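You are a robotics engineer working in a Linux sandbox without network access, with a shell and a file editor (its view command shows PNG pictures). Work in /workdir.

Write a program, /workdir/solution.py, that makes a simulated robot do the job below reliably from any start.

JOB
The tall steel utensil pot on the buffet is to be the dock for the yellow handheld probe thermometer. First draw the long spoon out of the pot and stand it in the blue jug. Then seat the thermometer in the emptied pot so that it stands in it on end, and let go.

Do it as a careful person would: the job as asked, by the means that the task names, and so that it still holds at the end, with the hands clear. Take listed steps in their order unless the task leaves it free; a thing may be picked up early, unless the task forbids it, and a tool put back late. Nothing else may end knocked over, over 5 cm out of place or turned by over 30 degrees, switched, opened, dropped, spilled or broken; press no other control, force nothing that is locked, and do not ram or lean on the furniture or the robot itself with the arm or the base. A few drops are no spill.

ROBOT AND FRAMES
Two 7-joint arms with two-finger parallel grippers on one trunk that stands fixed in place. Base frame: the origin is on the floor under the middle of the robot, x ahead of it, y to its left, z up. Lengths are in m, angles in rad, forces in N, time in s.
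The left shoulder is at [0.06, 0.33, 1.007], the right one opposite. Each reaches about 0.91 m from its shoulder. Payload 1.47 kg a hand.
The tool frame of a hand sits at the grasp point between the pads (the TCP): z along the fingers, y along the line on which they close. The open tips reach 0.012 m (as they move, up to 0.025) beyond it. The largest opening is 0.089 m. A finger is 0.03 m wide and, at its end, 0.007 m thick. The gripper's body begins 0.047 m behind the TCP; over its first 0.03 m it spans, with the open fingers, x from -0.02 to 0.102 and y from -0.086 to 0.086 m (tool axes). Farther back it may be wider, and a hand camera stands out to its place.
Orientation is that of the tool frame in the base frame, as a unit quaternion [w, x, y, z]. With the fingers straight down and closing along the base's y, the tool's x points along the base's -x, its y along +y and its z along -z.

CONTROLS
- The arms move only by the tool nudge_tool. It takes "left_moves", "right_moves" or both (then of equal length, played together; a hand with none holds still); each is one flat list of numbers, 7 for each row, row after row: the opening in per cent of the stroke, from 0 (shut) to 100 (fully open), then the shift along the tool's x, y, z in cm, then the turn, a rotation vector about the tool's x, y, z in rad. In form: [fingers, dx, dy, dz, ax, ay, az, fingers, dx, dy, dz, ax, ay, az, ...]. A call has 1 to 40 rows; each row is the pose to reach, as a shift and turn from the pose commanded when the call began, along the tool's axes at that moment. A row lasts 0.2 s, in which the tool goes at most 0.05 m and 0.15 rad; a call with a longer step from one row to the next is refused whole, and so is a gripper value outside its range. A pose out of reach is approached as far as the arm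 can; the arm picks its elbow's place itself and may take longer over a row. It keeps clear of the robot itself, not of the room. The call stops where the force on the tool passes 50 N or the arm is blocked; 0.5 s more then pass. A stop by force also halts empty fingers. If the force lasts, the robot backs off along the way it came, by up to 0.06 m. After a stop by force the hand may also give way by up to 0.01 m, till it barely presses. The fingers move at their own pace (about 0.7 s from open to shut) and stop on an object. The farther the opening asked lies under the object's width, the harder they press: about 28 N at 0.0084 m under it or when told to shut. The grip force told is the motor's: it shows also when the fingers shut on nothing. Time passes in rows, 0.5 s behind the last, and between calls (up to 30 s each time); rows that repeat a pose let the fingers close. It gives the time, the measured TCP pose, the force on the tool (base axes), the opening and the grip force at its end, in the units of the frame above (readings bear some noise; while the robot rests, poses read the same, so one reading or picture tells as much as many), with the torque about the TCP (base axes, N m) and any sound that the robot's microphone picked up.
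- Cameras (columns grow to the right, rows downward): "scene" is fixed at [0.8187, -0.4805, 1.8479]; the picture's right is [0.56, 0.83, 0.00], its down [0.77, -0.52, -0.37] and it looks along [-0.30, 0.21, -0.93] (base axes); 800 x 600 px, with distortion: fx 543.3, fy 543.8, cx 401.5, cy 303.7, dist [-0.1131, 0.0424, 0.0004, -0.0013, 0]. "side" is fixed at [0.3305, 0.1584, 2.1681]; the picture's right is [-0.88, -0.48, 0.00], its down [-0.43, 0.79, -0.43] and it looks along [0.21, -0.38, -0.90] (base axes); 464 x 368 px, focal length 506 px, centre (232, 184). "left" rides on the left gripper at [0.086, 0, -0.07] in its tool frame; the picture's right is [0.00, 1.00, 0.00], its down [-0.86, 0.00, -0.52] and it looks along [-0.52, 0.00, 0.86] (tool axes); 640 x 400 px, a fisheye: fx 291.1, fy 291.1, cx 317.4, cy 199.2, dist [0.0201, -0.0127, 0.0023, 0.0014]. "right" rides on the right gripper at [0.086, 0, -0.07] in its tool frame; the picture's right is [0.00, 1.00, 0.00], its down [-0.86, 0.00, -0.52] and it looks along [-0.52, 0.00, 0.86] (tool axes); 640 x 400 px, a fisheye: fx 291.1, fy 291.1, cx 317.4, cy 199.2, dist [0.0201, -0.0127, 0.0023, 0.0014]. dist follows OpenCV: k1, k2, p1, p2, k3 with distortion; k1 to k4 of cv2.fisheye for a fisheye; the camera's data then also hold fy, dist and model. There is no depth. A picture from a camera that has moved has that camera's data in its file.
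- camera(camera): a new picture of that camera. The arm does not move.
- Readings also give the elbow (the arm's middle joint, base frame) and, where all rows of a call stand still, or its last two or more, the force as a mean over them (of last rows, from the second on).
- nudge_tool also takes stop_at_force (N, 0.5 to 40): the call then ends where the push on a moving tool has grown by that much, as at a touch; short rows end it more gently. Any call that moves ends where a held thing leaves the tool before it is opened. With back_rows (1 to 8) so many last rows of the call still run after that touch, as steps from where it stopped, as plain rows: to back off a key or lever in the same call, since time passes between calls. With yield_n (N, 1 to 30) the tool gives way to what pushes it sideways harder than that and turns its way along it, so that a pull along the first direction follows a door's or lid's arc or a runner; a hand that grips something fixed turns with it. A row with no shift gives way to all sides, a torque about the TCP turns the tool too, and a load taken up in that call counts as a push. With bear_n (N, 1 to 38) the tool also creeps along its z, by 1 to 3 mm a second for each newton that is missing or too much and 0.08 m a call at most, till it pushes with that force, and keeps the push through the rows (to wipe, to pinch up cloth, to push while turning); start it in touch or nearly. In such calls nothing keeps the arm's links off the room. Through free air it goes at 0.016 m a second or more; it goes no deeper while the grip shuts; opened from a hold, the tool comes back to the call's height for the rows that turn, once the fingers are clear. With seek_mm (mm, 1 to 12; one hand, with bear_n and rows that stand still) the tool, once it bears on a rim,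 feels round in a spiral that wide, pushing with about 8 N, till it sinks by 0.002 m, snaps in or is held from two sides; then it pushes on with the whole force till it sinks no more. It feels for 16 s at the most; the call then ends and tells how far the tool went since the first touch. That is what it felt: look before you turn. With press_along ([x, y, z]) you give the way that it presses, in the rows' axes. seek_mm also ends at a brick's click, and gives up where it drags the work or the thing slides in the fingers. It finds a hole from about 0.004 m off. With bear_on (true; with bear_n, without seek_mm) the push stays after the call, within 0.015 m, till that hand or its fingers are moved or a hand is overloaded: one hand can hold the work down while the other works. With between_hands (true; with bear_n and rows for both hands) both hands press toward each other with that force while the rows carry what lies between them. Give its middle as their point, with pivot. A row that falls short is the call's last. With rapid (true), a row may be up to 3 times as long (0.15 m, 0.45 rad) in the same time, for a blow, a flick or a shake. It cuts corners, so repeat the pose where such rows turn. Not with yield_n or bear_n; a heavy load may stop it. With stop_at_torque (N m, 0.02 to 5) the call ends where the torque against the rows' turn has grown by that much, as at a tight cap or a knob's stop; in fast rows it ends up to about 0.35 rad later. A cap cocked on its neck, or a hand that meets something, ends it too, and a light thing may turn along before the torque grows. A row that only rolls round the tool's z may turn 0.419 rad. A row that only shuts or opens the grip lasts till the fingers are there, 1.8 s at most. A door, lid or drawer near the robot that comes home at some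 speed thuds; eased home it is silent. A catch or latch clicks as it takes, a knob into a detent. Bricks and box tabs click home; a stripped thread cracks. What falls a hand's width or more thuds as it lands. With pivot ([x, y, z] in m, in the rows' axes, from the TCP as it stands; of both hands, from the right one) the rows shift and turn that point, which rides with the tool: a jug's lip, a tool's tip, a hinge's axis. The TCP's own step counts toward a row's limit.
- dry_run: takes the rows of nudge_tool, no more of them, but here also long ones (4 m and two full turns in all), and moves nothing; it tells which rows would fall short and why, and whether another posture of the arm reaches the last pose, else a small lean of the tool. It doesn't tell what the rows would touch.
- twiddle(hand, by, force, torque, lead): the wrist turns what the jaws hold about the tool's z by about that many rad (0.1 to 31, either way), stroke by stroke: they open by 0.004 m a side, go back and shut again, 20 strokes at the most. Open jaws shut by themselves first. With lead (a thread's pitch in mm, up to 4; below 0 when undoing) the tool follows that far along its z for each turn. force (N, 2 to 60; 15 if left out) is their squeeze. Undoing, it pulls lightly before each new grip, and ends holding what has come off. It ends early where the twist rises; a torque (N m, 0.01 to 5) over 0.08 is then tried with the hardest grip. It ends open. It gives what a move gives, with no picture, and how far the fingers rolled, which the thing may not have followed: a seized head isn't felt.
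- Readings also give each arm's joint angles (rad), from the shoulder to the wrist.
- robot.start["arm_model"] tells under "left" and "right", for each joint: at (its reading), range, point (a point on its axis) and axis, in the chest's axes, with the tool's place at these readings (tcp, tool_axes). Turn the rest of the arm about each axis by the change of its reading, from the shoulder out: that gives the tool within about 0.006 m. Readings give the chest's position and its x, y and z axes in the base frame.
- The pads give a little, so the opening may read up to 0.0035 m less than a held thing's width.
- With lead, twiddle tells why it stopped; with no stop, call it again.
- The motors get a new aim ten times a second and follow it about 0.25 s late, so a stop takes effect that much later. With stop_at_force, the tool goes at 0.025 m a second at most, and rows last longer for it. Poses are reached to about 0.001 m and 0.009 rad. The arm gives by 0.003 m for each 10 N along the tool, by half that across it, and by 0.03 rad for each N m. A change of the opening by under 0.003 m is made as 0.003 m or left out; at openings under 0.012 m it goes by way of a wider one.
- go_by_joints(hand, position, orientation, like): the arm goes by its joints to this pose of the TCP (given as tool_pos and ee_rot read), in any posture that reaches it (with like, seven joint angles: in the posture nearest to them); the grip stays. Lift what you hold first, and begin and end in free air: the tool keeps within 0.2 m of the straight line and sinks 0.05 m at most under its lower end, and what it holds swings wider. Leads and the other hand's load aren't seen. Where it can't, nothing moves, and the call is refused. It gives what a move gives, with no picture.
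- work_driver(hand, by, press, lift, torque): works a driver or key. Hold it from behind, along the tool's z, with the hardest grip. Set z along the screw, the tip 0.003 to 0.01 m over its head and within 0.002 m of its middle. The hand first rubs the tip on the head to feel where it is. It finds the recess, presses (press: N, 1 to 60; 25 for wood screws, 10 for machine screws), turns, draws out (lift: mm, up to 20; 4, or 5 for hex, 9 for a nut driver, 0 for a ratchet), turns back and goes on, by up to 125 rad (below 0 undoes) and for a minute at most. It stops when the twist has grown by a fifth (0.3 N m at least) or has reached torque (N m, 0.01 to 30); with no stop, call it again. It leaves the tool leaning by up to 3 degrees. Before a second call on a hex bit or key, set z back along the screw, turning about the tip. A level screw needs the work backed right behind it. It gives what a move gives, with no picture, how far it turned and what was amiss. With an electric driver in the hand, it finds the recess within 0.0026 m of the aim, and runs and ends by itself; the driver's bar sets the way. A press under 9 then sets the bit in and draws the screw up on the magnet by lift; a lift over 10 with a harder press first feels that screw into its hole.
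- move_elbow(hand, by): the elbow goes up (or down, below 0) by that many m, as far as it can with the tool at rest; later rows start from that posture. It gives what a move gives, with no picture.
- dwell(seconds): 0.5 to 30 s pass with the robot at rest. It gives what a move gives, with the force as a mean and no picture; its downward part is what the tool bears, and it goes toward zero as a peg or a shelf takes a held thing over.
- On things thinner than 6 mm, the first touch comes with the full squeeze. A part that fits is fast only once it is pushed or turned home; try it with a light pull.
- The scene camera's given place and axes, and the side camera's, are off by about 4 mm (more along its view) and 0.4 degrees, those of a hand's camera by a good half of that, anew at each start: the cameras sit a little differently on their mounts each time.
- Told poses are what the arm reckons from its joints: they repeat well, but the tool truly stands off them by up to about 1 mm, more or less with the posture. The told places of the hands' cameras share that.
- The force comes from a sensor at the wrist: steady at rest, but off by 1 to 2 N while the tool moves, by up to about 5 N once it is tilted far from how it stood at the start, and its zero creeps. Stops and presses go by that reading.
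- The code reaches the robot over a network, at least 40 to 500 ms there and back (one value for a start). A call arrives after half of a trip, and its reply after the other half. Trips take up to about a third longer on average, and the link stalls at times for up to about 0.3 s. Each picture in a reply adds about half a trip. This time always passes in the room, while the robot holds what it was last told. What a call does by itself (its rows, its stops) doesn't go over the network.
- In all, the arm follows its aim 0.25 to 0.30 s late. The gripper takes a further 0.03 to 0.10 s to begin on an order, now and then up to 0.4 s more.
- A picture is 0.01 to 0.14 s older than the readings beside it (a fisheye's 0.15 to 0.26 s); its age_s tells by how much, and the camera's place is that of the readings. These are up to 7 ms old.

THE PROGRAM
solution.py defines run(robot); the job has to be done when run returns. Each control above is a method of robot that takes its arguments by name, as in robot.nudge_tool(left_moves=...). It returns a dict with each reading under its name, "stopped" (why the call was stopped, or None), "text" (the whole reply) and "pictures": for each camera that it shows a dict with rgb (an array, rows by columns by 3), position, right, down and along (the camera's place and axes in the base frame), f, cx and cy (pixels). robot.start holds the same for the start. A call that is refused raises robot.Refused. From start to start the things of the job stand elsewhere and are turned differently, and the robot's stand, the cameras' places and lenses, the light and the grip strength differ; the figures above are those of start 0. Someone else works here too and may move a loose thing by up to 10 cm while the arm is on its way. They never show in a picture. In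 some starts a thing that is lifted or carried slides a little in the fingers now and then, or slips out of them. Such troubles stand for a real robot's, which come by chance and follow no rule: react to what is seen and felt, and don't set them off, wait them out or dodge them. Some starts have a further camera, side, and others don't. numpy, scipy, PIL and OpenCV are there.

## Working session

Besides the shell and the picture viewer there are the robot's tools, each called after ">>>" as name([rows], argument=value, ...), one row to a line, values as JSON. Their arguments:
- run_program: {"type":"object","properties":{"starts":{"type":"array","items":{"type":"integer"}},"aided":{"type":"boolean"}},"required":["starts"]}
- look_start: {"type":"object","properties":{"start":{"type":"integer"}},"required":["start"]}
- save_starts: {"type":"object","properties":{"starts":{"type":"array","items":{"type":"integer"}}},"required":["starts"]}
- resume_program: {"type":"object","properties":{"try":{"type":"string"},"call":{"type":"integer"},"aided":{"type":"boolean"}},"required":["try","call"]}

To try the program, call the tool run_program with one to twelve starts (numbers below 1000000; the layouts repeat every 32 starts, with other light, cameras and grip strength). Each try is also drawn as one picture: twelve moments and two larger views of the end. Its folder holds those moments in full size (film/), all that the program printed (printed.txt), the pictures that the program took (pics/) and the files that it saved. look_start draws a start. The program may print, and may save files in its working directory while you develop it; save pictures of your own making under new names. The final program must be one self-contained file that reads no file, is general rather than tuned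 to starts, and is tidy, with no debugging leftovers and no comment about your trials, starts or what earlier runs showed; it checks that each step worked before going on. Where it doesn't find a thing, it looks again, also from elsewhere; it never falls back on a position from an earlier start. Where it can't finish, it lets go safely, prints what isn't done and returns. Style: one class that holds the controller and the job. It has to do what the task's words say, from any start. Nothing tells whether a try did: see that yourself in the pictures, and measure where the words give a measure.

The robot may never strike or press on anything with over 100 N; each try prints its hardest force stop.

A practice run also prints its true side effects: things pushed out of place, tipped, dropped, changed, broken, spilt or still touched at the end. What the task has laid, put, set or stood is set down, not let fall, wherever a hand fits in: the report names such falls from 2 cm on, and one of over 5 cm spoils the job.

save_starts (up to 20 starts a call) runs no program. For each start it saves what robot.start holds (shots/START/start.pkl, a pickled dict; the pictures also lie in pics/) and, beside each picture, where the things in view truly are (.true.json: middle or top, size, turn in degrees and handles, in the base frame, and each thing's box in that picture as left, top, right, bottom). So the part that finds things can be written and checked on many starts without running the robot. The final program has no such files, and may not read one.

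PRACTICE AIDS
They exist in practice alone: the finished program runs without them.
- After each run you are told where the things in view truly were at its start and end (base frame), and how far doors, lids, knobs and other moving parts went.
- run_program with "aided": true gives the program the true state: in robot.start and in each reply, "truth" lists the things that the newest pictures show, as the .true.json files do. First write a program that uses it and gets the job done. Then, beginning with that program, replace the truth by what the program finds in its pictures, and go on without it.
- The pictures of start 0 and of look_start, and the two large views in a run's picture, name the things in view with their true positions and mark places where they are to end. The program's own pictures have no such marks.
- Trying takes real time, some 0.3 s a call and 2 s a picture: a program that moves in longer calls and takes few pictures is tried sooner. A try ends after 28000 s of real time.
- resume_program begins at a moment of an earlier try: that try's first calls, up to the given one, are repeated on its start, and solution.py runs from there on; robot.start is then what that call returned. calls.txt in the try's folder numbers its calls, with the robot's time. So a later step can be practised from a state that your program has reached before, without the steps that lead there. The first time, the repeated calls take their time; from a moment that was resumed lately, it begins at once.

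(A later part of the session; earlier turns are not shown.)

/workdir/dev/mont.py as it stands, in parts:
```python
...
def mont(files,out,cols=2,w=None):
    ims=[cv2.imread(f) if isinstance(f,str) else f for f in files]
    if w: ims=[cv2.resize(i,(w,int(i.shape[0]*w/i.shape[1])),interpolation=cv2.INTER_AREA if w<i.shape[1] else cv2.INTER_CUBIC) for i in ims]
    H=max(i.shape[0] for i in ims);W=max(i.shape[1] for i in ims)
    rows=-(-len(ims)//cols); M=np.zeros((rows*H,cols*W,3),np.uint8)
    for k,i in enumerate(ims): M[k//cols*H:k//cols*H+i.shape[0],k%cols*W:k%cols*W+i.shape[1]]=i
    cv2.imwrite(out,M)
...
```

View /workdir/dev/a.png

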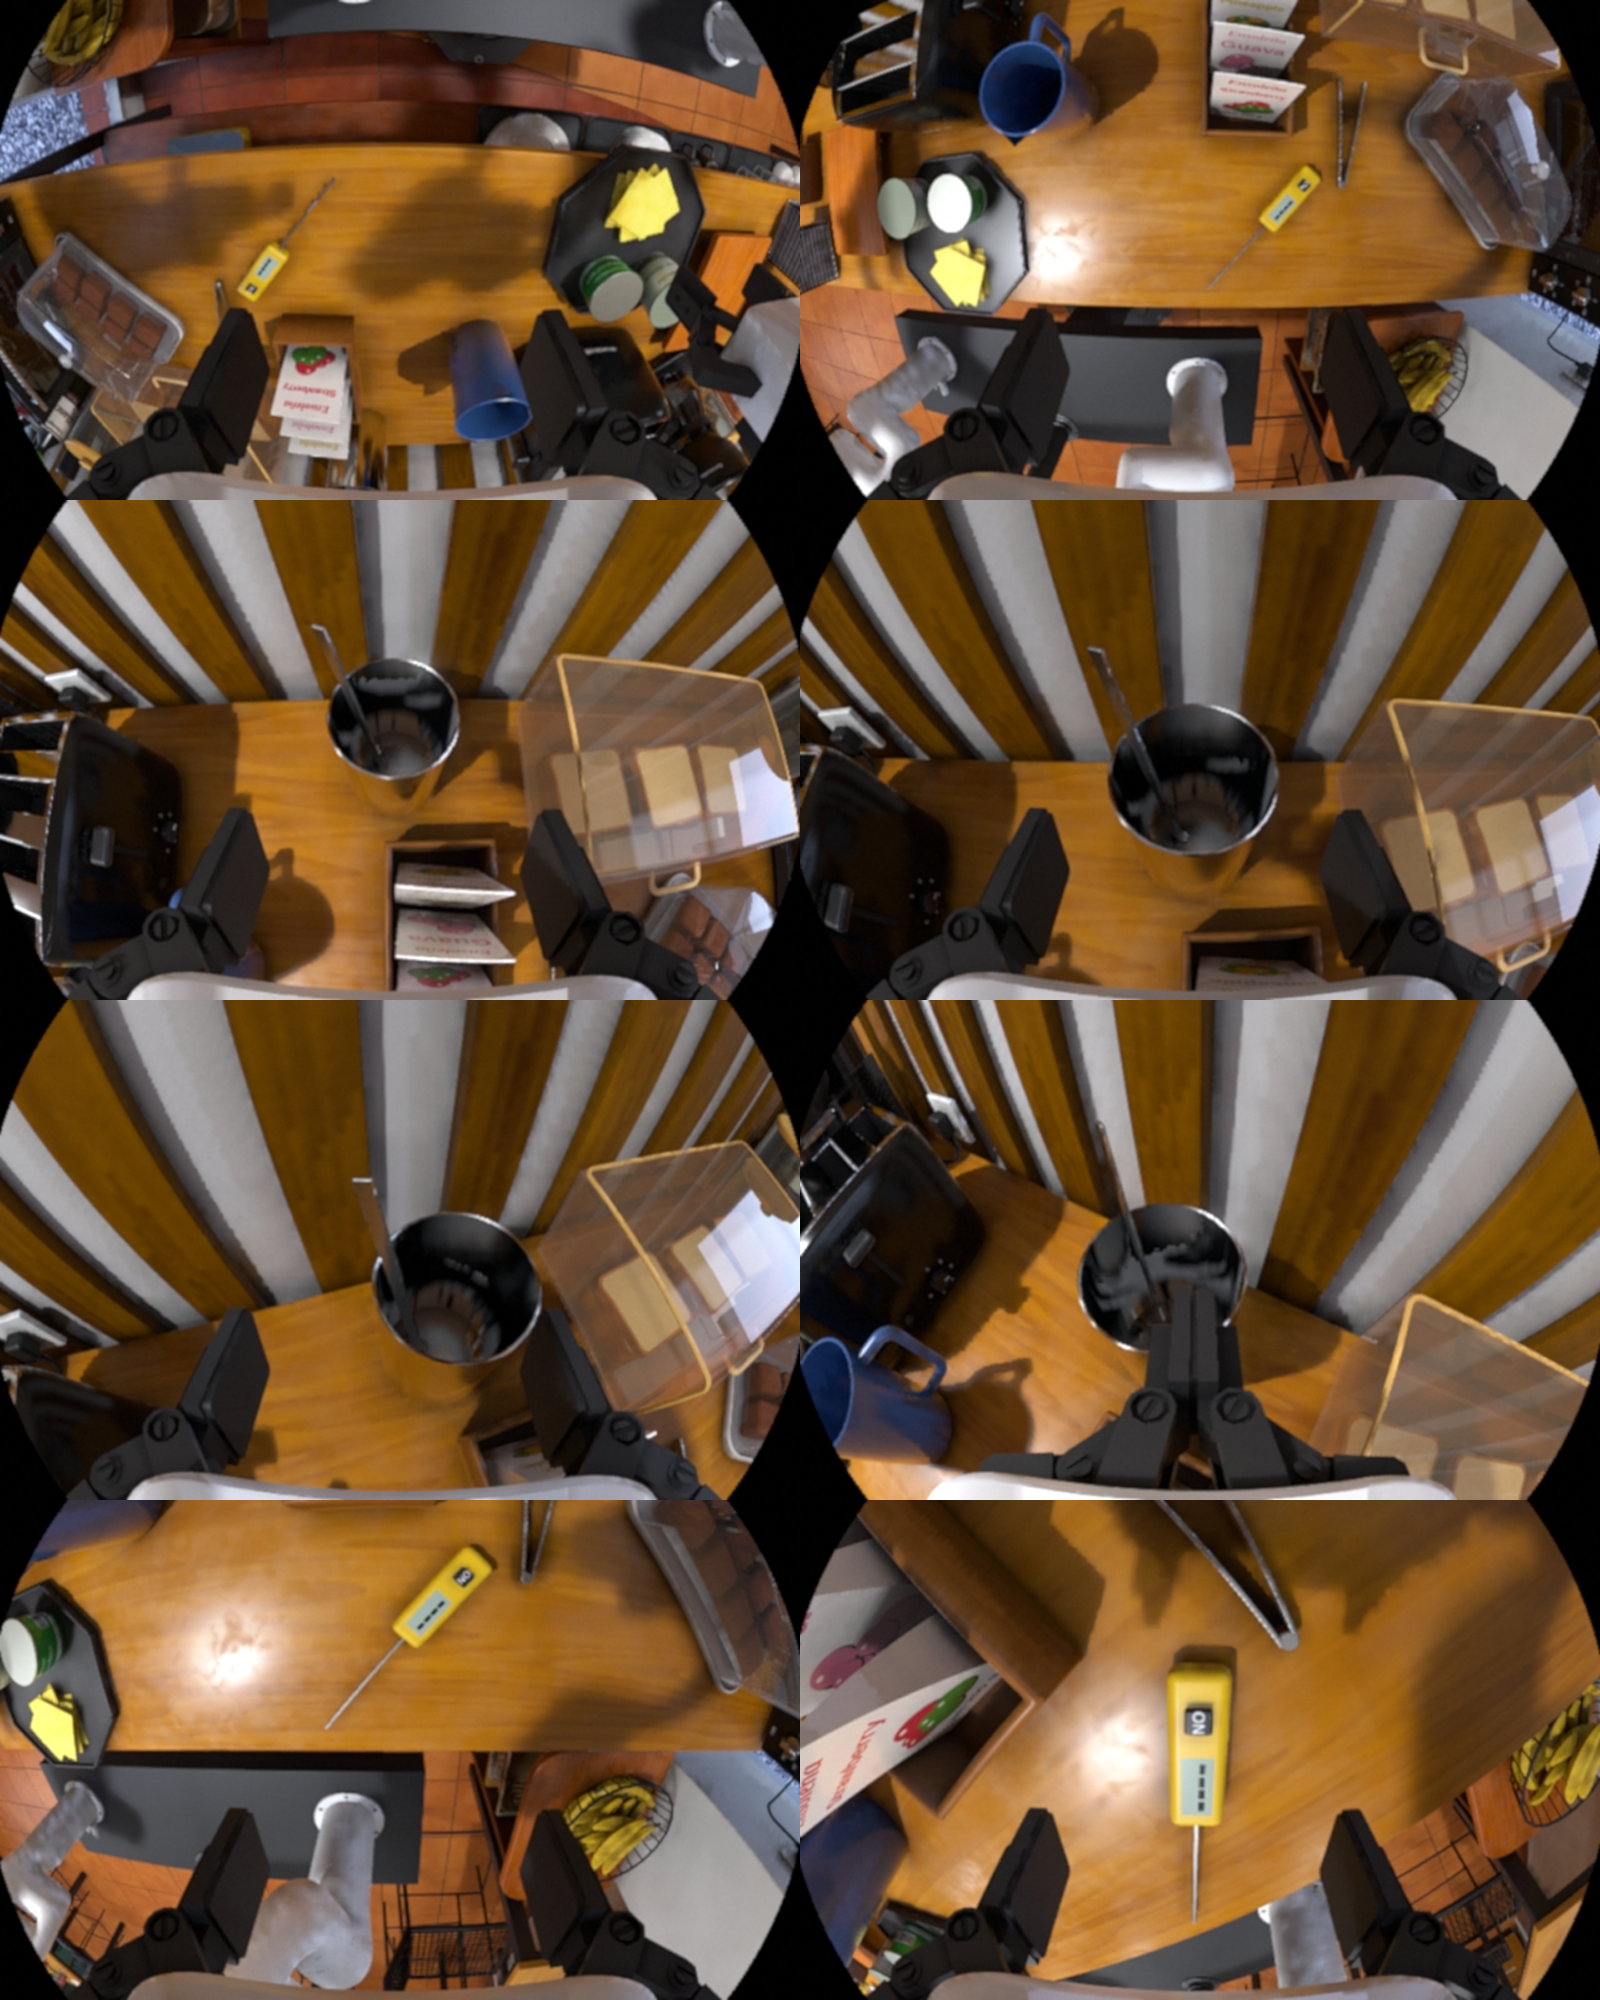

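View /workdir/runs/002_start0/film.png

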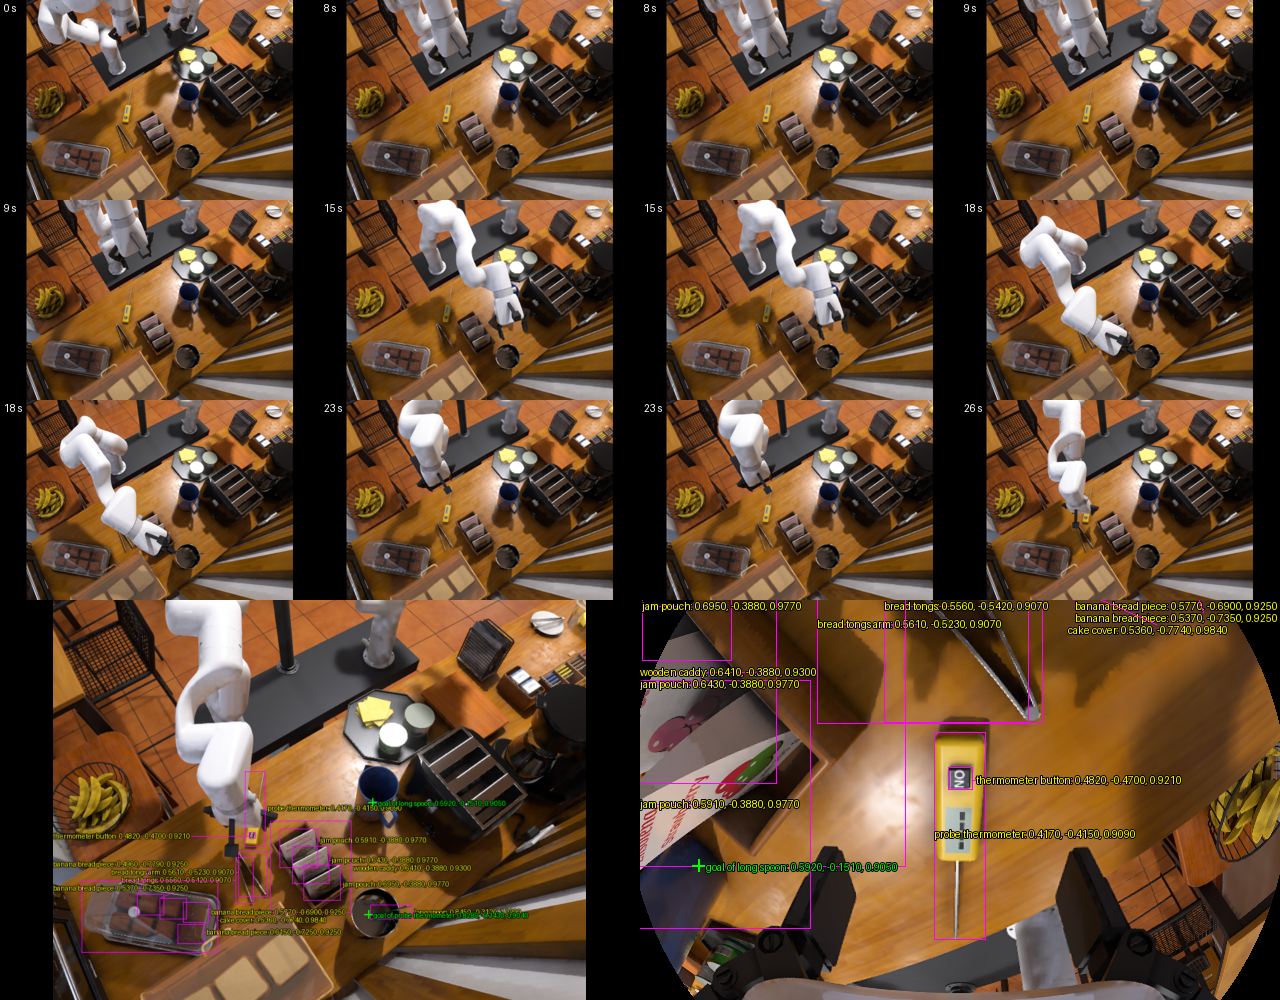

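```bash
cd /workdir; cat > dev/cam.py <<'E'
import numpy as np, cv2, json
class View:
    def __init__(s,p):
        s.rgb=np.asarray(p['rgb']); s.pos=np.array(p['position'],float)
        s.R=np.array([p['right'],p['down'],p['along']],float)
        s.fx=p['f']; s.fy=p.get('fy',p['f']); s.cx=p['cx']; s.cy=p['cy']
        s.fish=p.get('model')=='fisheye'; s.k=np.array(p.get('dist',[0]*5),float)
    def project(s,P):
        c=(np.asarray(P,float)-s.pos)@s.R.T; x,y,z=c[...,0],c[...,1],c[...,2]; k=s.k
        if s.fish:
            r=np.hypot(x,y)+1e-12; t=np.arctan2(r,z); t2=t*t
            d=t*(1+t2*(k[0]+t2*(k[1]+t2*(k[2]+t2*k[3]))))/r; u,v=x*d,y*d
        else:
            x=x/z;y=y/z;r2=x*x+y*y; g=1+r2*(k[0]+r2*(k[1]+r2*k[4]))
            u=x*g+2*k[2]*x*y+k[3]*(r2+2*x*x); v=y*g+k[2]*(r2+2*y*y)+2*k[3]*x*y
        return np.stack([u*s.fx+s.cx,v*s.fy+s.cy],-1)
    def rays(s,uv):
        uv=np.asarray(uv,float).reshape(-1,1,2); K=np.array([[s.fx,0,s.cx],[0,s.fy,s.cy],[0,0,1.]])
        n=(cv2.fisheye.undistortPoints(uv,K,s.k) if s.fish else cv2.undistortPoints(uv,K,s.k)).reshape(-1,2)
        d=np.c_[n,np.ones(len(n))]@s.R; return d/np.linalg.norm(d,axis=1,keepdims=True)
    def sample(s,P,img=None):
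        uv=s.project(P).astype(np.float32)
        return cv2.remap(s.rgb if img is None else img,uv[...,0],uv[...,1],cv2.INTER_CUBIC)
    def plan(s,c,half,z,res):
        a=np.arange(-half,half+res/2,res); X,Y=np.meshgrid(c[0]+a,c[1]+a,indexing='ij')
        return s.sample(np.stack([X,Y,X*0+z],-1))
def load(png):
    p=json.load(open(png[:-4]+'.json')); p['rgb']=cv2.imread(png)[...,::-1].copy(); return View(p)
def tri(vs,uvs):
    A=np.zeros((3,3));b=np.zeros(3)
    for v,uv in zip(vs,uvs):
        d=v.rays([uv])[0];M=np.eye(3)-np.outer(d,d);A+=M;b+=M@v.pos
    p=np.linalg.solve(A,b); return p,[np.round(v.project(p)-uv,1) for v,uv in zip(vs,uvs)]
E
cd dev; python3 - <<'E'
from cam import *; from mont import mont
from scipy.optimize import least_squares
d='/workdir/runs/002_start0/pics/'
V=[load(d+f'{n:03d}_right.png') for n in (11,14,18,21)]
S=load(d+'008_scene.png'); D=load(d+'000_side.png')
k=0.8
print('spoon top',tri(V,[(319*k,127*k),(295*k,149*k),(362*k,180*k),(301*k,124*k)]))
print('breadbox corner',tri(V,[(560*k,157*k),(590*k,203*k),(590*k,169*k),(612*k,297*k)]))
rim=[[(328,220),(460,220),(394,157),(394,279)],[(308,278),(479,278),(392,203),(394,354)],[(372,285),(542,285),(457,212),(462,364)],[(277,280),(447,275),(362,203)]]
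def res(x):
    o=[]
    for v,pts in zip(V,rim):
        r=v.rays(np.array(pts)*k); P=v.pos+r*((x[2]-v.pos[2])/r[:,2:]); o+=list(np.linalg.norm(P[:,:2]-x[:2],axis=1)-x[3])
    return o
r=least_squares(res,[.83,-.34,1.08,.05]); print(r.x,np.round(r.fun,4))
ims=[]
for v in V+[S,D]:
    im=v.plan([.828,-.343],0.1,r.x[2],0.0005)[...,::-1].copy()
    for a in np.arange(0,6.28,.3): cv2.circle(im,(int(200+r.x[3]*2000*np.cos(a)),int(200+r.x[3]*2000*np.sin(a))),1,(0,255,0),-1)
    ims.append(im)
J=load(d+'007_right.png')
for v in (J,S):
    im=v.plan([.592,-.151],0.1,1.05,0.0005)[...,::-1].copy()
    for a in np.arange(0,6.28,.3): cv2.circle(im,(int(200+100*np.cos(a)),int(200+100*np.sin(a))),1,(0,255,0),-1)
    ims.append(im)
mont(ims,'a.png',4)
E
```

```text
spoon top (array([ 0.85623211, -0.29623416,  1.13352694]), [array([0.3, 1. ]), array([ 0.2, -0.7]), array([-0.8, -0.8]), array([-0.2,  0.2])])
breadbox corner (array([ 0.8936911 , -0.498095  ,  1.05164307]), [array([-0. ,  1.6]), array([ 0.6, -1.5]), array([-0.3,  1. ]), array([ 0.4, -1.4])])
[ 0.82902224 -0.34365295  1.0607786   0.05161943] [-0.0002 -0.0004  0.0023 -0.0003 -0.0004 -0.0002 -0.0009 -0.0003  0.0004
  0.0009 -0.001   0.0004  0.0002 -0.     -0.0005]
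```

View /workdir/dev/a.png

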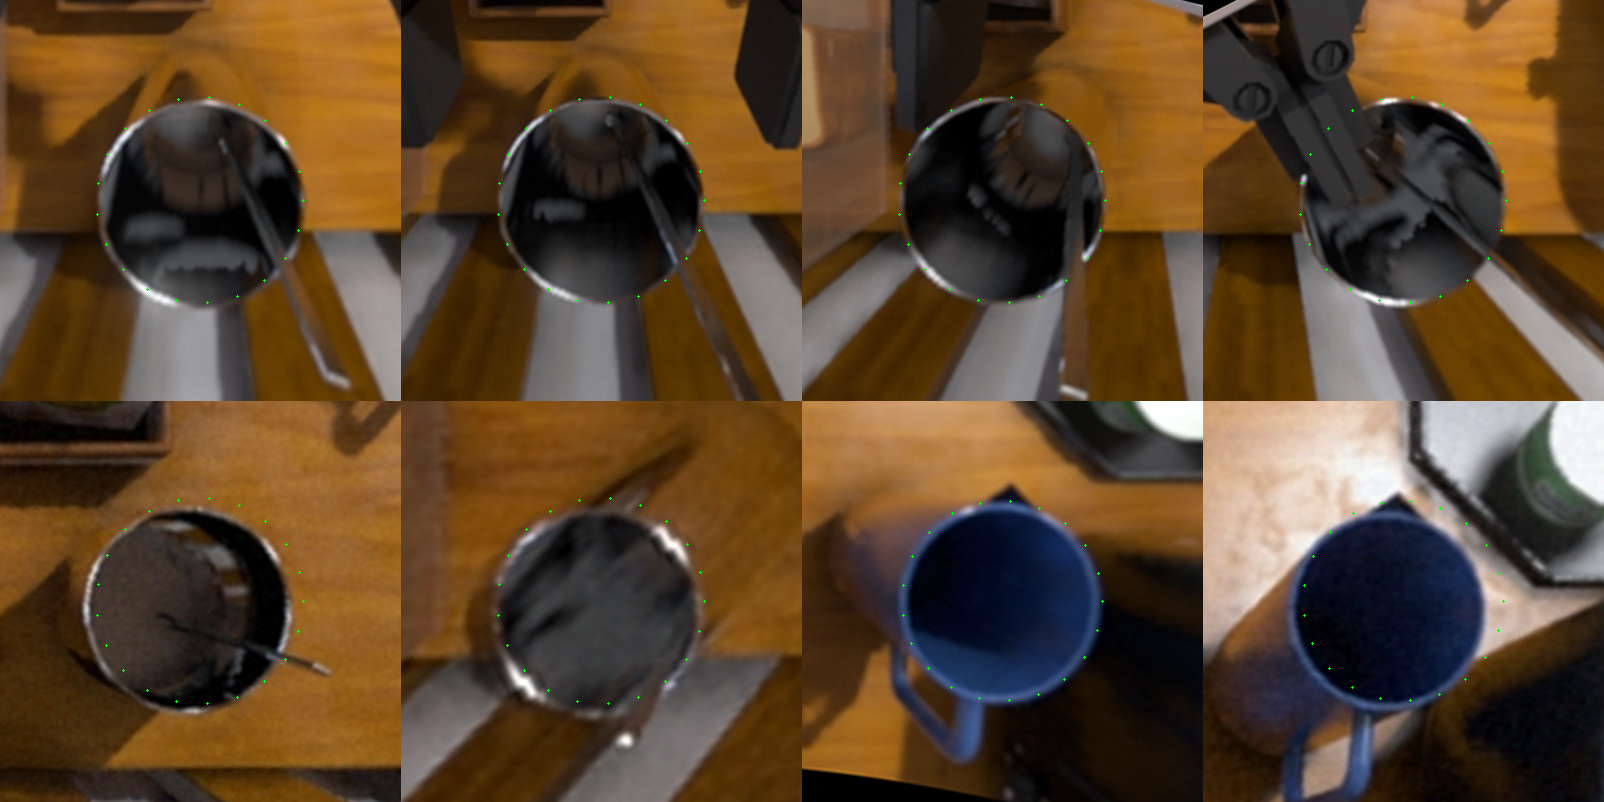

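```bash
cd /workdir; cat > dev/base.py <<'E'
import numpy as np, pickle, time
from scipy.spatial.transform import Rotation as Rot
np.set_printoptions(precision=4,suppress=True)
UP=np.array([0,0,1.])
def R_of(q): return Rot.from_quat([q[1],q[2],q[3],q[0]]).as_matrix()
def q_of(R):
    q=Rot.from_matrix(R).as_quat(); return [float(q[3]),float(q[0]),float(q[1]),float(q[2])]
def hd(a): return np.array([np.cos(a),np.sin(a),0])
def frame(az,p):
    h=hd(az);u=UP
    z=h*np.sin(p)-u*np.cos(p); x=h*np.cos(p)+u*np.sin(p)
    return np.column_stack([x,np.cross(z,x),z])
def lean(az,t): return Rot.from_rotvec(np.cross(UP,hd(az))*t).as_matrix()
def wrap(a): return (a+np.pi)%(2*np.pi)-np.pi
class C:
    def __init__(s,r): s.r=r; s.last=r.start; s.T={}; s.tr(r.start)
    def tr(s,r):
        t=r.get('truth') or []
        if isinstance(t,dict): t=t['things']
        for x in t: s.T[x['name']]=x
        return [x['name'] for x in t]
    def pic(s,cam,show=None):
        r=s.r.camera(camera=cam); n=s.tr(r)
        if show: print('  TRUTH',cam,{k:v for k,v in s.T[show].items() if k not in('box','size')} if show in n else None)
    def pose(s,h): return np.array(s.last[h+'_tool_pos']),R_of(s.last[h+'_ee_rot'])
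    def rows(s,h,p,R,g,v=0.04):
        p0,R0=s.pose(h); d=R0.T@(np.array(p)-p0); w=Rot.from_matrix(R0.T@R).as_rotvec()
        n=int(min(40,max(1,np.ceil(np.linalg.norm(d)/v),np.ceil(np.linalg.norm(w)/0.13))))
        return [float(v) for i in range(1,n+1) for v in [g,*(d*100*i/n),*(w*i/n)]]
    def say(s,tag,h='right'):
        l=s.last; print(tag,l['stopped'],l['time_s'],l[h+'_tool_pos'],'q',l[h+'_joint angles'],'F',l[h+'_ft_force'],l[h+'_ft_torque'],'gap',l[h+'_finger_gap'],l[h+'_grasp_force'])
    def move(s,h,p,R,g=100,v=0.04,tag='move',**k):
        s.last=s.r.nudge_tool(**{h+'_moves':s.rows(h,p,R,g,v)},**k); s.say(tag,h)
    def grip(s,g):
        s.last=s.r.nudge_tool(right_moves=[g,0,0,0,0,0,0]*2); s.say('grip')
    def dwell(s,t=1):
        s.last=s.r.dwell(seconds=t); print('dwell',s.last['right_ft_force'],s.last['right_ft_torque'],s.last['right_finger_gap'])
E
cat dev/base.py > solution.py; cat >> solution.py <<'E'
def run(robot):
    c=C(robot)
    p,R=c.pose('left'); c.move('left',[0.36,0.2,1.3],R)
    c.move('left',[0.36,0.05,1.3],frame(np.pi/2,-np.radians(59)))
    p,R=c.pose('right'); c.move('right',[0.36,-0.33,1.3],R)
    c.last=robot.go_by_joints(hand='right',position=[0.45,-0.33,1.3],orientation=q_of(frame(0,0.0)),like=[0,-0.3,0,1.5,0,1.5,0])
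    c.move('right',[0.36,-0.2,1.16],frame(0,0),36); c.pic('left')
    c.move('right',[0.36,-0.12,1.24],frame(0,0),36); c.pic('left')
    c.move('right',[0.36,-0.2,1.16],frame(-np.pi/2,0),60); c.pic('left')
    c.move('right',[0.36,-0.2,1.16],frame(np.pi/2-.01,0),36); c.pic('left')
    c.move('right',[0.65,-0.33,1.2],frame(0,1.05),36); c.pic('left')
    for i in range(4): c.dwell(1)
    print(c.last['text'])
E
```

```text
(no output)
```

>>> run_program(starts=[0], aided=true)

```text
start 0: the program ran to its end; ended at 34 s after 18 calls; force stops 0; side effects: none; picture: runs/003_start0/film.png
truly, at the start (base frame, m): long spoon middle [0.845, -0.312, 1.02], turned 61.0 degrees; probe thermometer middle [0.417, -0.415, 0.909], turned 140.0 degrees; utensil pot top [0.828, -0.343, 0.904], turned 41.0 degrees; cheese slice middle [0.349, 0.039, 0.927], turned 66.0 degrees; cheese slice middle [0.351, 0.037, 0.918], turned -12.0 degrees; cheese slice middle [0.349, 0.059, 0.924], turned 40.0 degrees; cheese slice middle [0.361, 0.05, 0.921], turned 14.0 degrees; margarine tub lid middle [0.468, 0.019, 0.961], turned -66.0 degrees; cheese slice middle [0.353, 0.037, 0.909], turned -90.0 degrees; cheese slice middle [0.347, 0.057, 0.915], turned -38.0 degrees; cheese slice middle [0.36, 0.054, 0.912], turned -64.0 degrees; cream cheese tub lid middle [0.468, 0.114, 0.981], turned -75.0 degrees; margarine tub middle [0.468, 0.019, 0.933], turned -66.0 degrees; cheese platter middle [0.408, 0.054, 0.908], turned -90.0 degrees; cream cheese tub middle [0.468, 0.114, 0.943], turned -75.0 degrees; enamel jug middle [0.615, -0.153, 0.975], turned 174.0 degrees
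truly, at the end (base frame, m): long spoon middle [0.845, -0.312, 1.02], turned 61.0 degrees; spare jug top [0.592, -0.151, 0.905], turned 174.0 degrees; probe thermometer middle [0.417, -0.415, 0.909], turned 140.0 degrees; utensil pot top [0.828, -0.343, 0.904], turned 41.0 degrees; jam pouch middle [0.643, -0.388, 0.977], turned -96.0 degrees; jam pouch middle [0.695, -0.388, 0.977], turned -96.0 degrees; jam pouch middle [0.591, -0.388, 0.977], turned -96.0 degrees; wooden caddy middle [0.641, -0.388, 0.93], turned -90.0 degrees; utensil pot middle [0.828, -0.343, 0.98], turned 41.0 degrees; enamel jug middle [0.615, -0.153, 0.975], turned 174.0 degrees; cream cheese tub lid middle [0.468, 0.114, 0.981], turned -75.0 degrees; thermometer button middle [0.482, -0.47, 0.921], slid to -0.0 (shut 0.0, open 0.003); bread tongs arm middle [0.561, -0.523, 0.907], turned to -0.0 degrees (shut 0.0, open 14.0); margarine tub lid middle [0.468, 0.019, 0.961], turned -66.0 degrees; bread slice middle [0.787, -0.562, 0.954]; toaster cancel button middle [0.68, -0.076, 0.938], slid to -0.0 (shut 0.0, open 0.002)
truly, parts that move: coffee maker lid turns from 0 (shut) to 100 (open) degrees: -0 at the start, -0 to -0 on the way, -0 at the end; thermometer button slides from 0 (shut) to 3 (open) mm: -0 at the start, -0 to -0 on the way, -0 at the end; bread tongs arm turns from 0 (shut) to 14 (open) degrees: -0 at the start, -0 to -0 on the way, -0 at the end; toaster cancel button slides from 0 (shut) to 2 (open) mm: -0 at the start, -0 to -0 on the way, -0 at the end
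move None 2.3 [0.3605, 0.1998, 1.2998] q [0.703, -0.194, -0.223, 1.222, -0.049, 2.11, -2.683] F [0.1, -0.4, -0.2] [0.05, 0.01, -0.01] gap 0.0888 0.1
move stopped in row 14 (left hand): the arm was blocked (forearm on something outside); the commanded pose is now the measured one 5.7 [0.3589, 0.0661, 1.3026] q [2.217, -1.29, -0.609, 1.93, -0.791, 1.34, -3.06] F [0.4, 0.2, -0.4] [-0.06, 0.03, -0.04] gap 0.0888 0.0
move None 7.1 [0.3595, -0.3294, 1.3006] q [1.337, -0.483, -0.712, 1.269, -0.384, 2.213, -2.695] F [0.5, 0.1, 0.0] [-0.03, 0.07, -0.01] gap 0.0888 0.0
move None 12.8 [0.3595, -0.2, 1.1597] q [0.333, -0.456, 0.052, 1.92, 0.023, 1.677, 0.384] F [0.2, 0.2, 0.4] [-0.03, 0.04, 0.0] gap 0.0326 0.0
move None 14.2 [0.3602, -0.1195, 1.2405] q [0.372, -0.211, 0.19, 1.45, 0.04, 1.899, 0.572] F [-0.1, 0.2, 0.4] [-0.01, -0.01, 0.0] gap 0.0326 0.0
move None 17.6 [0.3613, -0.2003, 1.1594] q [0.058, -0.468, 0.239, 1.915, 0.11, 1.686, 1.854] F [0.0, -0.1, 0.2] [0.0, 0.0, 0.0] gap 0.0533 0.1
move None 23.5 [0.3591, -0.1999, 1.1598] q [0.728, -0.475, -0.215, 1.922, -0.101, 1.681, -1.04] F [-0.2, 0.0, 0.2] [0.01, -0.01, 0.0] gap 0.0326 0.0
move None 27.1 [0.65, -0.3298, 1.2011] q [0.192, -0.215, -0.19, 2.135, -0.147, 0.169, 0.117] F [1.2, -1.9, -0.1] [0.14, 0.1, 0.23] gap 0.0326 0.1
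dwell [1.4, -2.0, -0.1] [0.15, 0.12, 0.24] 0.0326
dwell [1.3, -2.2, -0.1] [0.16, 0.11, 0.25] 0.0326
dwell [1.4, -2.1, 0.0] [0.15, 0.14, 0.25] 0.0326
dwell [1.3, -2.1, 0.0] [0.16, 0.13, 0.24] 0.0326
time_s: 33.6
left_tool_pos: [0.3587, 0.0663, 1.3028]
left_ee_rot: [0.32, 0.565, 0.694, -0.311]
left_ft_force: [0.2, -0.1, -0.4]
left_mean force: [0.16, -0.08, -0.48]
left_ft_torque: [-0.06, 0.02, -0.02]
left_finger_gap: 0.0888
left_grasp_force: 0.1
left_joint angles: [2.215, -1.288, -0.609, 1.929, -0.789, 1.34, -3.06]
left_elbow: [0.246, 0.527, 1.13]
right_tool_pos: [0.6497, -0.3303, 1.2008]
right_ee_rot: [0.0, 0.866, -0.001, 0.501]
right_ft_force: [1.3, -2.1, 0.0]
right_mean force: [1.33, -2.14, -0.01]
right_ft_torque: [0.16, 0.13, 0.24]
right_finger_gap: 0.0326
right_grasp_force: 0.1
right_joint angles: [0.19, -0.215, -0.19, 2.136, -0.148, 0.168, 0.117]
right_elbow: [0.0498, -0.342, 1.3041]
chest position: [0.0001, 0.0, 1.0069]
chest axes: [[1.0, 0.0, 0.0], [0.0, 1.0, 0.0], [0.0, 0.0, 1.0]]
stops so far: 1
```

```bash
cd /workdir; ls runs/003_start0/film runs/003_start0/pics | tr '\n' ' '; cd dev; python3 - <<'E'
from cam import *; from mont import mont; from base import *
import glob
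fs=sorted(glob.glob('/workdir/runs/003_start0/pics/*left.png'))[1:]
poses=[([0.3595,-0.2,1.1597],frame(0,0)),([0.36,-0.1195,1.2405],frame(0,0)),([0.3613,-0.2,1.1594],frame(-np.pi/2,0)),([0.359,-0.2,1.16],frame(np.pi/2,0)),([0.65,-0.33,1.201],frame(0,1.05))]
ims=[]
for i,(f,(p,R)) in enumerate(zip(fs,poses)):
    v=load(f); a=np.arange(-0.15,0.15,0.001); b=np.arange(-0.36,0.05,0.001)
    A,B=np.meshgrid(a,b); ax=R[:,1] if i in(2,3) else R[:,0]
    im=v.sample(np.array(p)+A[...,None]*ax+B[...,None]*R[:,2])[...,::-1]
    im=(255*(im/255.)**0.6).astype(np.uint8); im=cv2.resize(im,None,fx=1.3,fy=1.3)
    for x in np.arange(-0.14,0.15,0.02):
        for z in np.arange(-0.34,0.05,0.02): cv2.circle(im,(int((x+.15)*1300),int((z+.36)*1300)),1,(0,0,255) if abs(x)<1e-6 or abs(round(z*10)-z*10)<1e-6 else (0,255,0),-1)
    ims.append(im)
mont(ims[:4],'a.png',4)
mont([fs[1],fs[4]]+sorted(glob.glob('/workdir/runs/003_start0/film/*'))[5:6],'b.png',3,530)
E
```

```text
runs/003_start0/film: 00_0s.png 01_6s.png 02_6s.png 03_11s.png 04_11s.png 05_18s.png 06_18s.png 07_23s.png 08_23s.png 09_29s.png 10_29s.png 11_34s.png  runs/003_start0/pics: 000_left.json 000_left.png 000_right.json 000_right.png 000_scene.json 000_scene.png 000_side.json 000_side.png 008_left.json 008_left.png 010_left.json 010_left.png 013_left.json 013_left.png 016_left.json 016_left.png 018_left.json 018_left.png 
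```

View /workdir/dev/a.png

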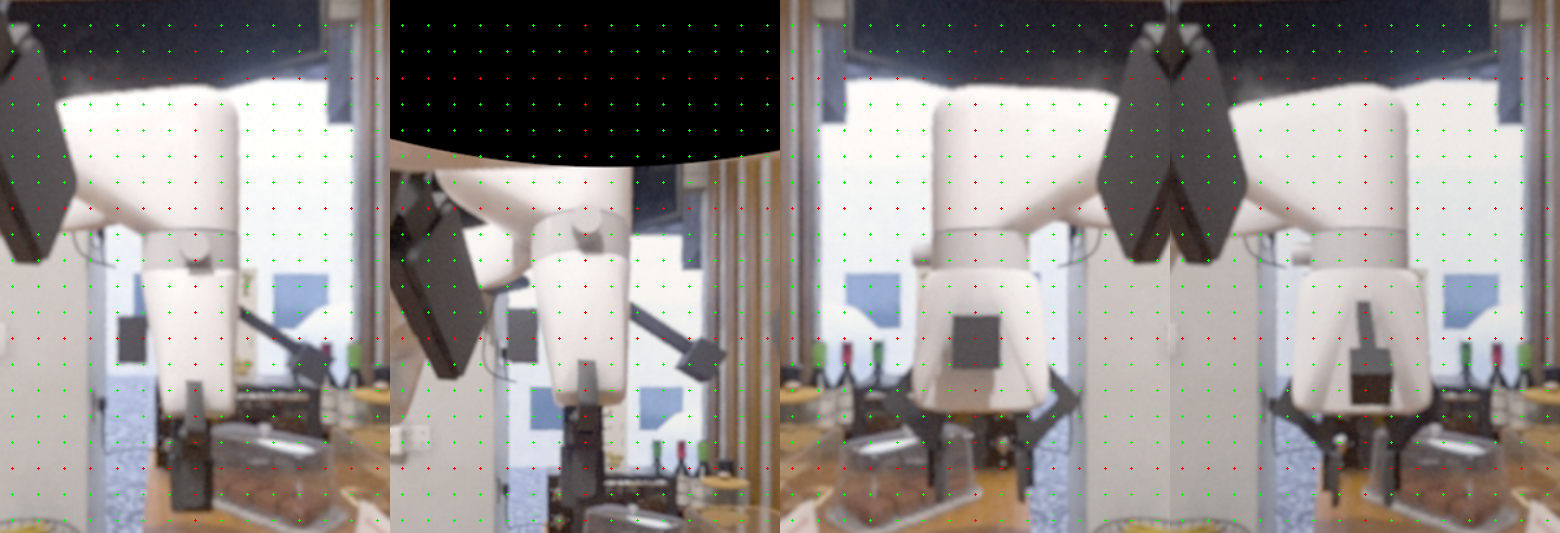

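View /workdir/dev/b.png

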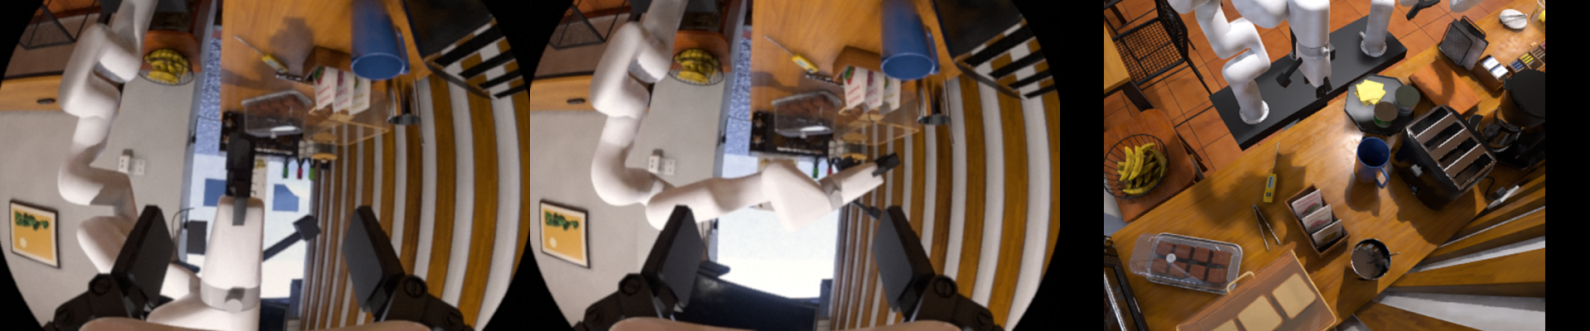

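```bash
cd /workdir; sed -i "s/'gap',l\[h+'_finger_gap'\],l\[h+'_grasp_force'\])/'gap',l[h+'_finger_gap'],l[h+'_grasp_force'],'elb',l[h+'_elbow'][2])/" dev/base.py
cat dev/base.py > solution.py; cat >> solution.py <<'E'
SH=np.array([0.06,-0.33,1.007])
rad=np.radians
def heading(p): return np.arctan2(p[1]-SH[1],p[0]-SH[0])
def wrist(p,R): return p-0.247*R[:,2]-0.076*R[:,0]
def reach(p,R): return np.linalg.norm(wrist(p,R)-SH)
def swing(c,p,R):
    w=np.array(p)-0.247*R[:,2]; h=heading(w); az=np.arctan2(R[0,1],-R[1,1])
    c.last=c.r.go_by_joints(hand='right',position=[float(x) for x in p],orientation=q_of(R),like=[h,-0.3,0,1.6,0,1.3,float(np.clip(wrap(h-az),-2.7,2.7))]); c.say('swing')
def run(robot):
    c=C(robot); T=c.T
    p,R=c.pose('left'); c.move('left',[0.30,0.22,1.3],R)
    p,R=c.pose('right'); c.move('right',[0.34,-0.3,1.28],R)
    swing(c,[0.5,-0.25,1.3],frame(0,0.7)); c.pic('scene'); c.pic('right')
    pot=np.array(T['utensil pot'].get('top',T['utensil pot'].get('centre'))); pot[2]=1.06
    h=heading(pot); f=hd(h); l=hd(h+np.pi/2)
    for a,b,z,p in [(-.12,0,.15,55),(-.06,.08,.11,55),(0,0,.13,55),(-.06,-.08,.11,55)]:
        c.move('right',pot+a*f+b*l+z*UP,frame(h,rad(p)),tag='view'); c.pic('right','long spoon')
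    s=T['long spoon']; y=rad(s['yaw']); L=lean(y,rad(s['tilt'])); ax=L@UP
    g=np.array(s['centre'])+ax*(0.1175-0.028)
    best=None
    for p in rad([55,60,65,70]):
      for az in h+rad(np.arange(-40,61,5)):
        R=L@frame(az,p); R2=frame(az,p)
        r=max(reach(g,R),reach(pot+UP*.235,R2))
        mis=abs(wrap(2*(az-y))/2)
        cost=mis+0.4*abs(az-h)+40*max(0,r-0.62)+p
        if best is None or cost<best[0]: best=(cost,az,p,mis,r)
    _,az,p,mis,r=best; print('plan',np.degrees([az-h,p,mis]),r)
    R=L@frame(az,p); tcp=g-0.008*R[:,2]
    c.move('right',tcp-0.07*R[:,2]+0.03*UP,R,50); c.move('right',tcp-0.05*R[:,2],R,50); c.pic('right','long spoon')
    c.move('right',tcp,R,50,stop_at_force=4); c.pic('right'); c.dwell(); print(c.last['right_mean force'])
    c.grip(0); c.pic('right','long spoon')
    c.move('right',tcp+0.02*UP-0.003*hd(y),R,0,v=0.01); c.dwell(); print(c.last['right_mean force'])
    R2=frame(az,p); 
    c.move('right',pot+UP*.08-0.008*R2[:,2],R2,0,v=0.015)
    c.move('right',pot+UP*.235-0.008*R2[:,2],R2,0,v=0.025); c.pic('right','long spoon'); c.pic('scene','long spoon'); c.pic('left')
    jug=np.array(T['spare jug']['top']); jug[2]=1.05
    for az in heading(jug)+rad(np.arange(0,100,5)):
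        R3=frame(az,p)
        if np.linalg.norm((wrist(jug,R3)-SH)[:2])>0.28: break
    c.move('right',jug+UP*.245-0.008*R3[:,2],R3,0,v=0.025); c.pic('right','long spoon'); c.pic('scene','long spoon'); c.pic('left')
    c.move('right',jug+UP*.12-0.008*R3[:,2],R3,0,v=0.02)
    L=lean(az,rad(10)); R4=L@R3; foot=jug+0.01*hd(az); foot[2]=0.905
    tcp=foot+L@UP*0.207-0.008*R4[:,2]
    c.move('right',tcp+0.02*UP,R4,0,v=0.015)
    c.move('right',tcp-0.01*UP,R4,0,v=0.002,stop_at_force=2,tag='touch'); c.pic('right','long spoon')
    c.grip(40); c.move('right',c.pose('right')[0]-0.06*R4[:,2],R4,40,v=0.02); c.pic('right','long spoon')
    c.move('right',c.pose('right')[0]+0.1*UP,R4,100)
    c.pic('scene','probe thermometer')
    t=T['probe thermometer']; y=rad(t['yaw']); d=hd(y); g=np.array(t['centre'])-d*(0.11-0.028)
    tilt=rad(20); R=frame(y+np.pi,-tilt); tip=g.copy(); tip[2]=0.9075; tcp=tip-0.024*R[:,2]
    swing(c,tcp+0.28*UP,R); c.pic('right')
    c.move('right',tcp+0.15*UP,R,100); c.pic('right','probe thermometer')
    t=T['probe thermometer']; y=rad(t['yaw']); d=hd(y); g=np.array(t['centre'])-d*(0.11-0.028)
    R=frame(y+np.pi,-tilt); tip=g.copy(); tip[2]=0.9075; tcp=tip-0.024*R[:,2]
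    c.move('right',tcp+0.04*UP,R,62,v=0.02); c.pic('right')
    c.move('right',tcp,R,62,stop_at_force=4); c.dwell(); print(c.last['right_mean force']); c.grip(0); c.pic('right','probe thermometer')
    c.move('right',tcp+0.26*UP,R,0,v=0.02); c.dwell(); print(c.last['right_mean force']); c.pic('right','probe thermometer')
    az=h+rad(10); a0=heading(tcp)-c.last['right_joint angles'][6]; a0+=wrap(y+np.pi-a0)
    mid=SH+0.42*hd(h-0.2); mid[2]=1.22
    for k in (0.5,1): c.move('right',mid,frame(a0+(az-a0)*k,-tilt),0,v=0.025,tag='yaw')
    R2=frame(az,np.pi/2-tilt); hang=0.192
    def at(tipp,L): return tipp+L@UP*hang-0.0225*(L@R2)[:,2]
    I=np.eye(3)
    c.move('right',at(pot+0.035*UP,I)-0.05*hd(az),R2,0,v=0.025,tag='up'); c.pic('right','probe thermometer'); c.pic('scene','probe thermometer'); c.pic('left')
    pot=np.array(T['utensil pot'].get('top',T['utensil pot'].get('centre'))); pot[2]=1.06
    c.move('right',at(pot+0.03*UP,I),R2,0,v=0.025)
    c.move('right',at(pot-0.08*UP,I),R2,0,v=0.02)
    L=lean(az,rad(10)); foot=pot+0.008*hd(az); foot[2]=0.904
    c.move('right',at(foot+0.02*UP,L),L@R2,0,v=0.015)
    c.move('right',at(foot-0.008*UP,L),L@R2,0,v=0.002,stop_at_force=2,tag='touch'); c.pic('right','probe thermometer')
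    c.grip(65); c.move('right',c.pose('right')[0]-0.07*(L@R2)[:,2],L@R2,65,v=0.02); c.pic('right','probe thermometer')
    c.move('right',pot-0.15*hd(az)+0.2*UP,frame(az,0.9),100); c.dwell(5); c.pic('right','probe thermometer'); c.pic('scene','long spoon')
E
```

```text
(no output)
```

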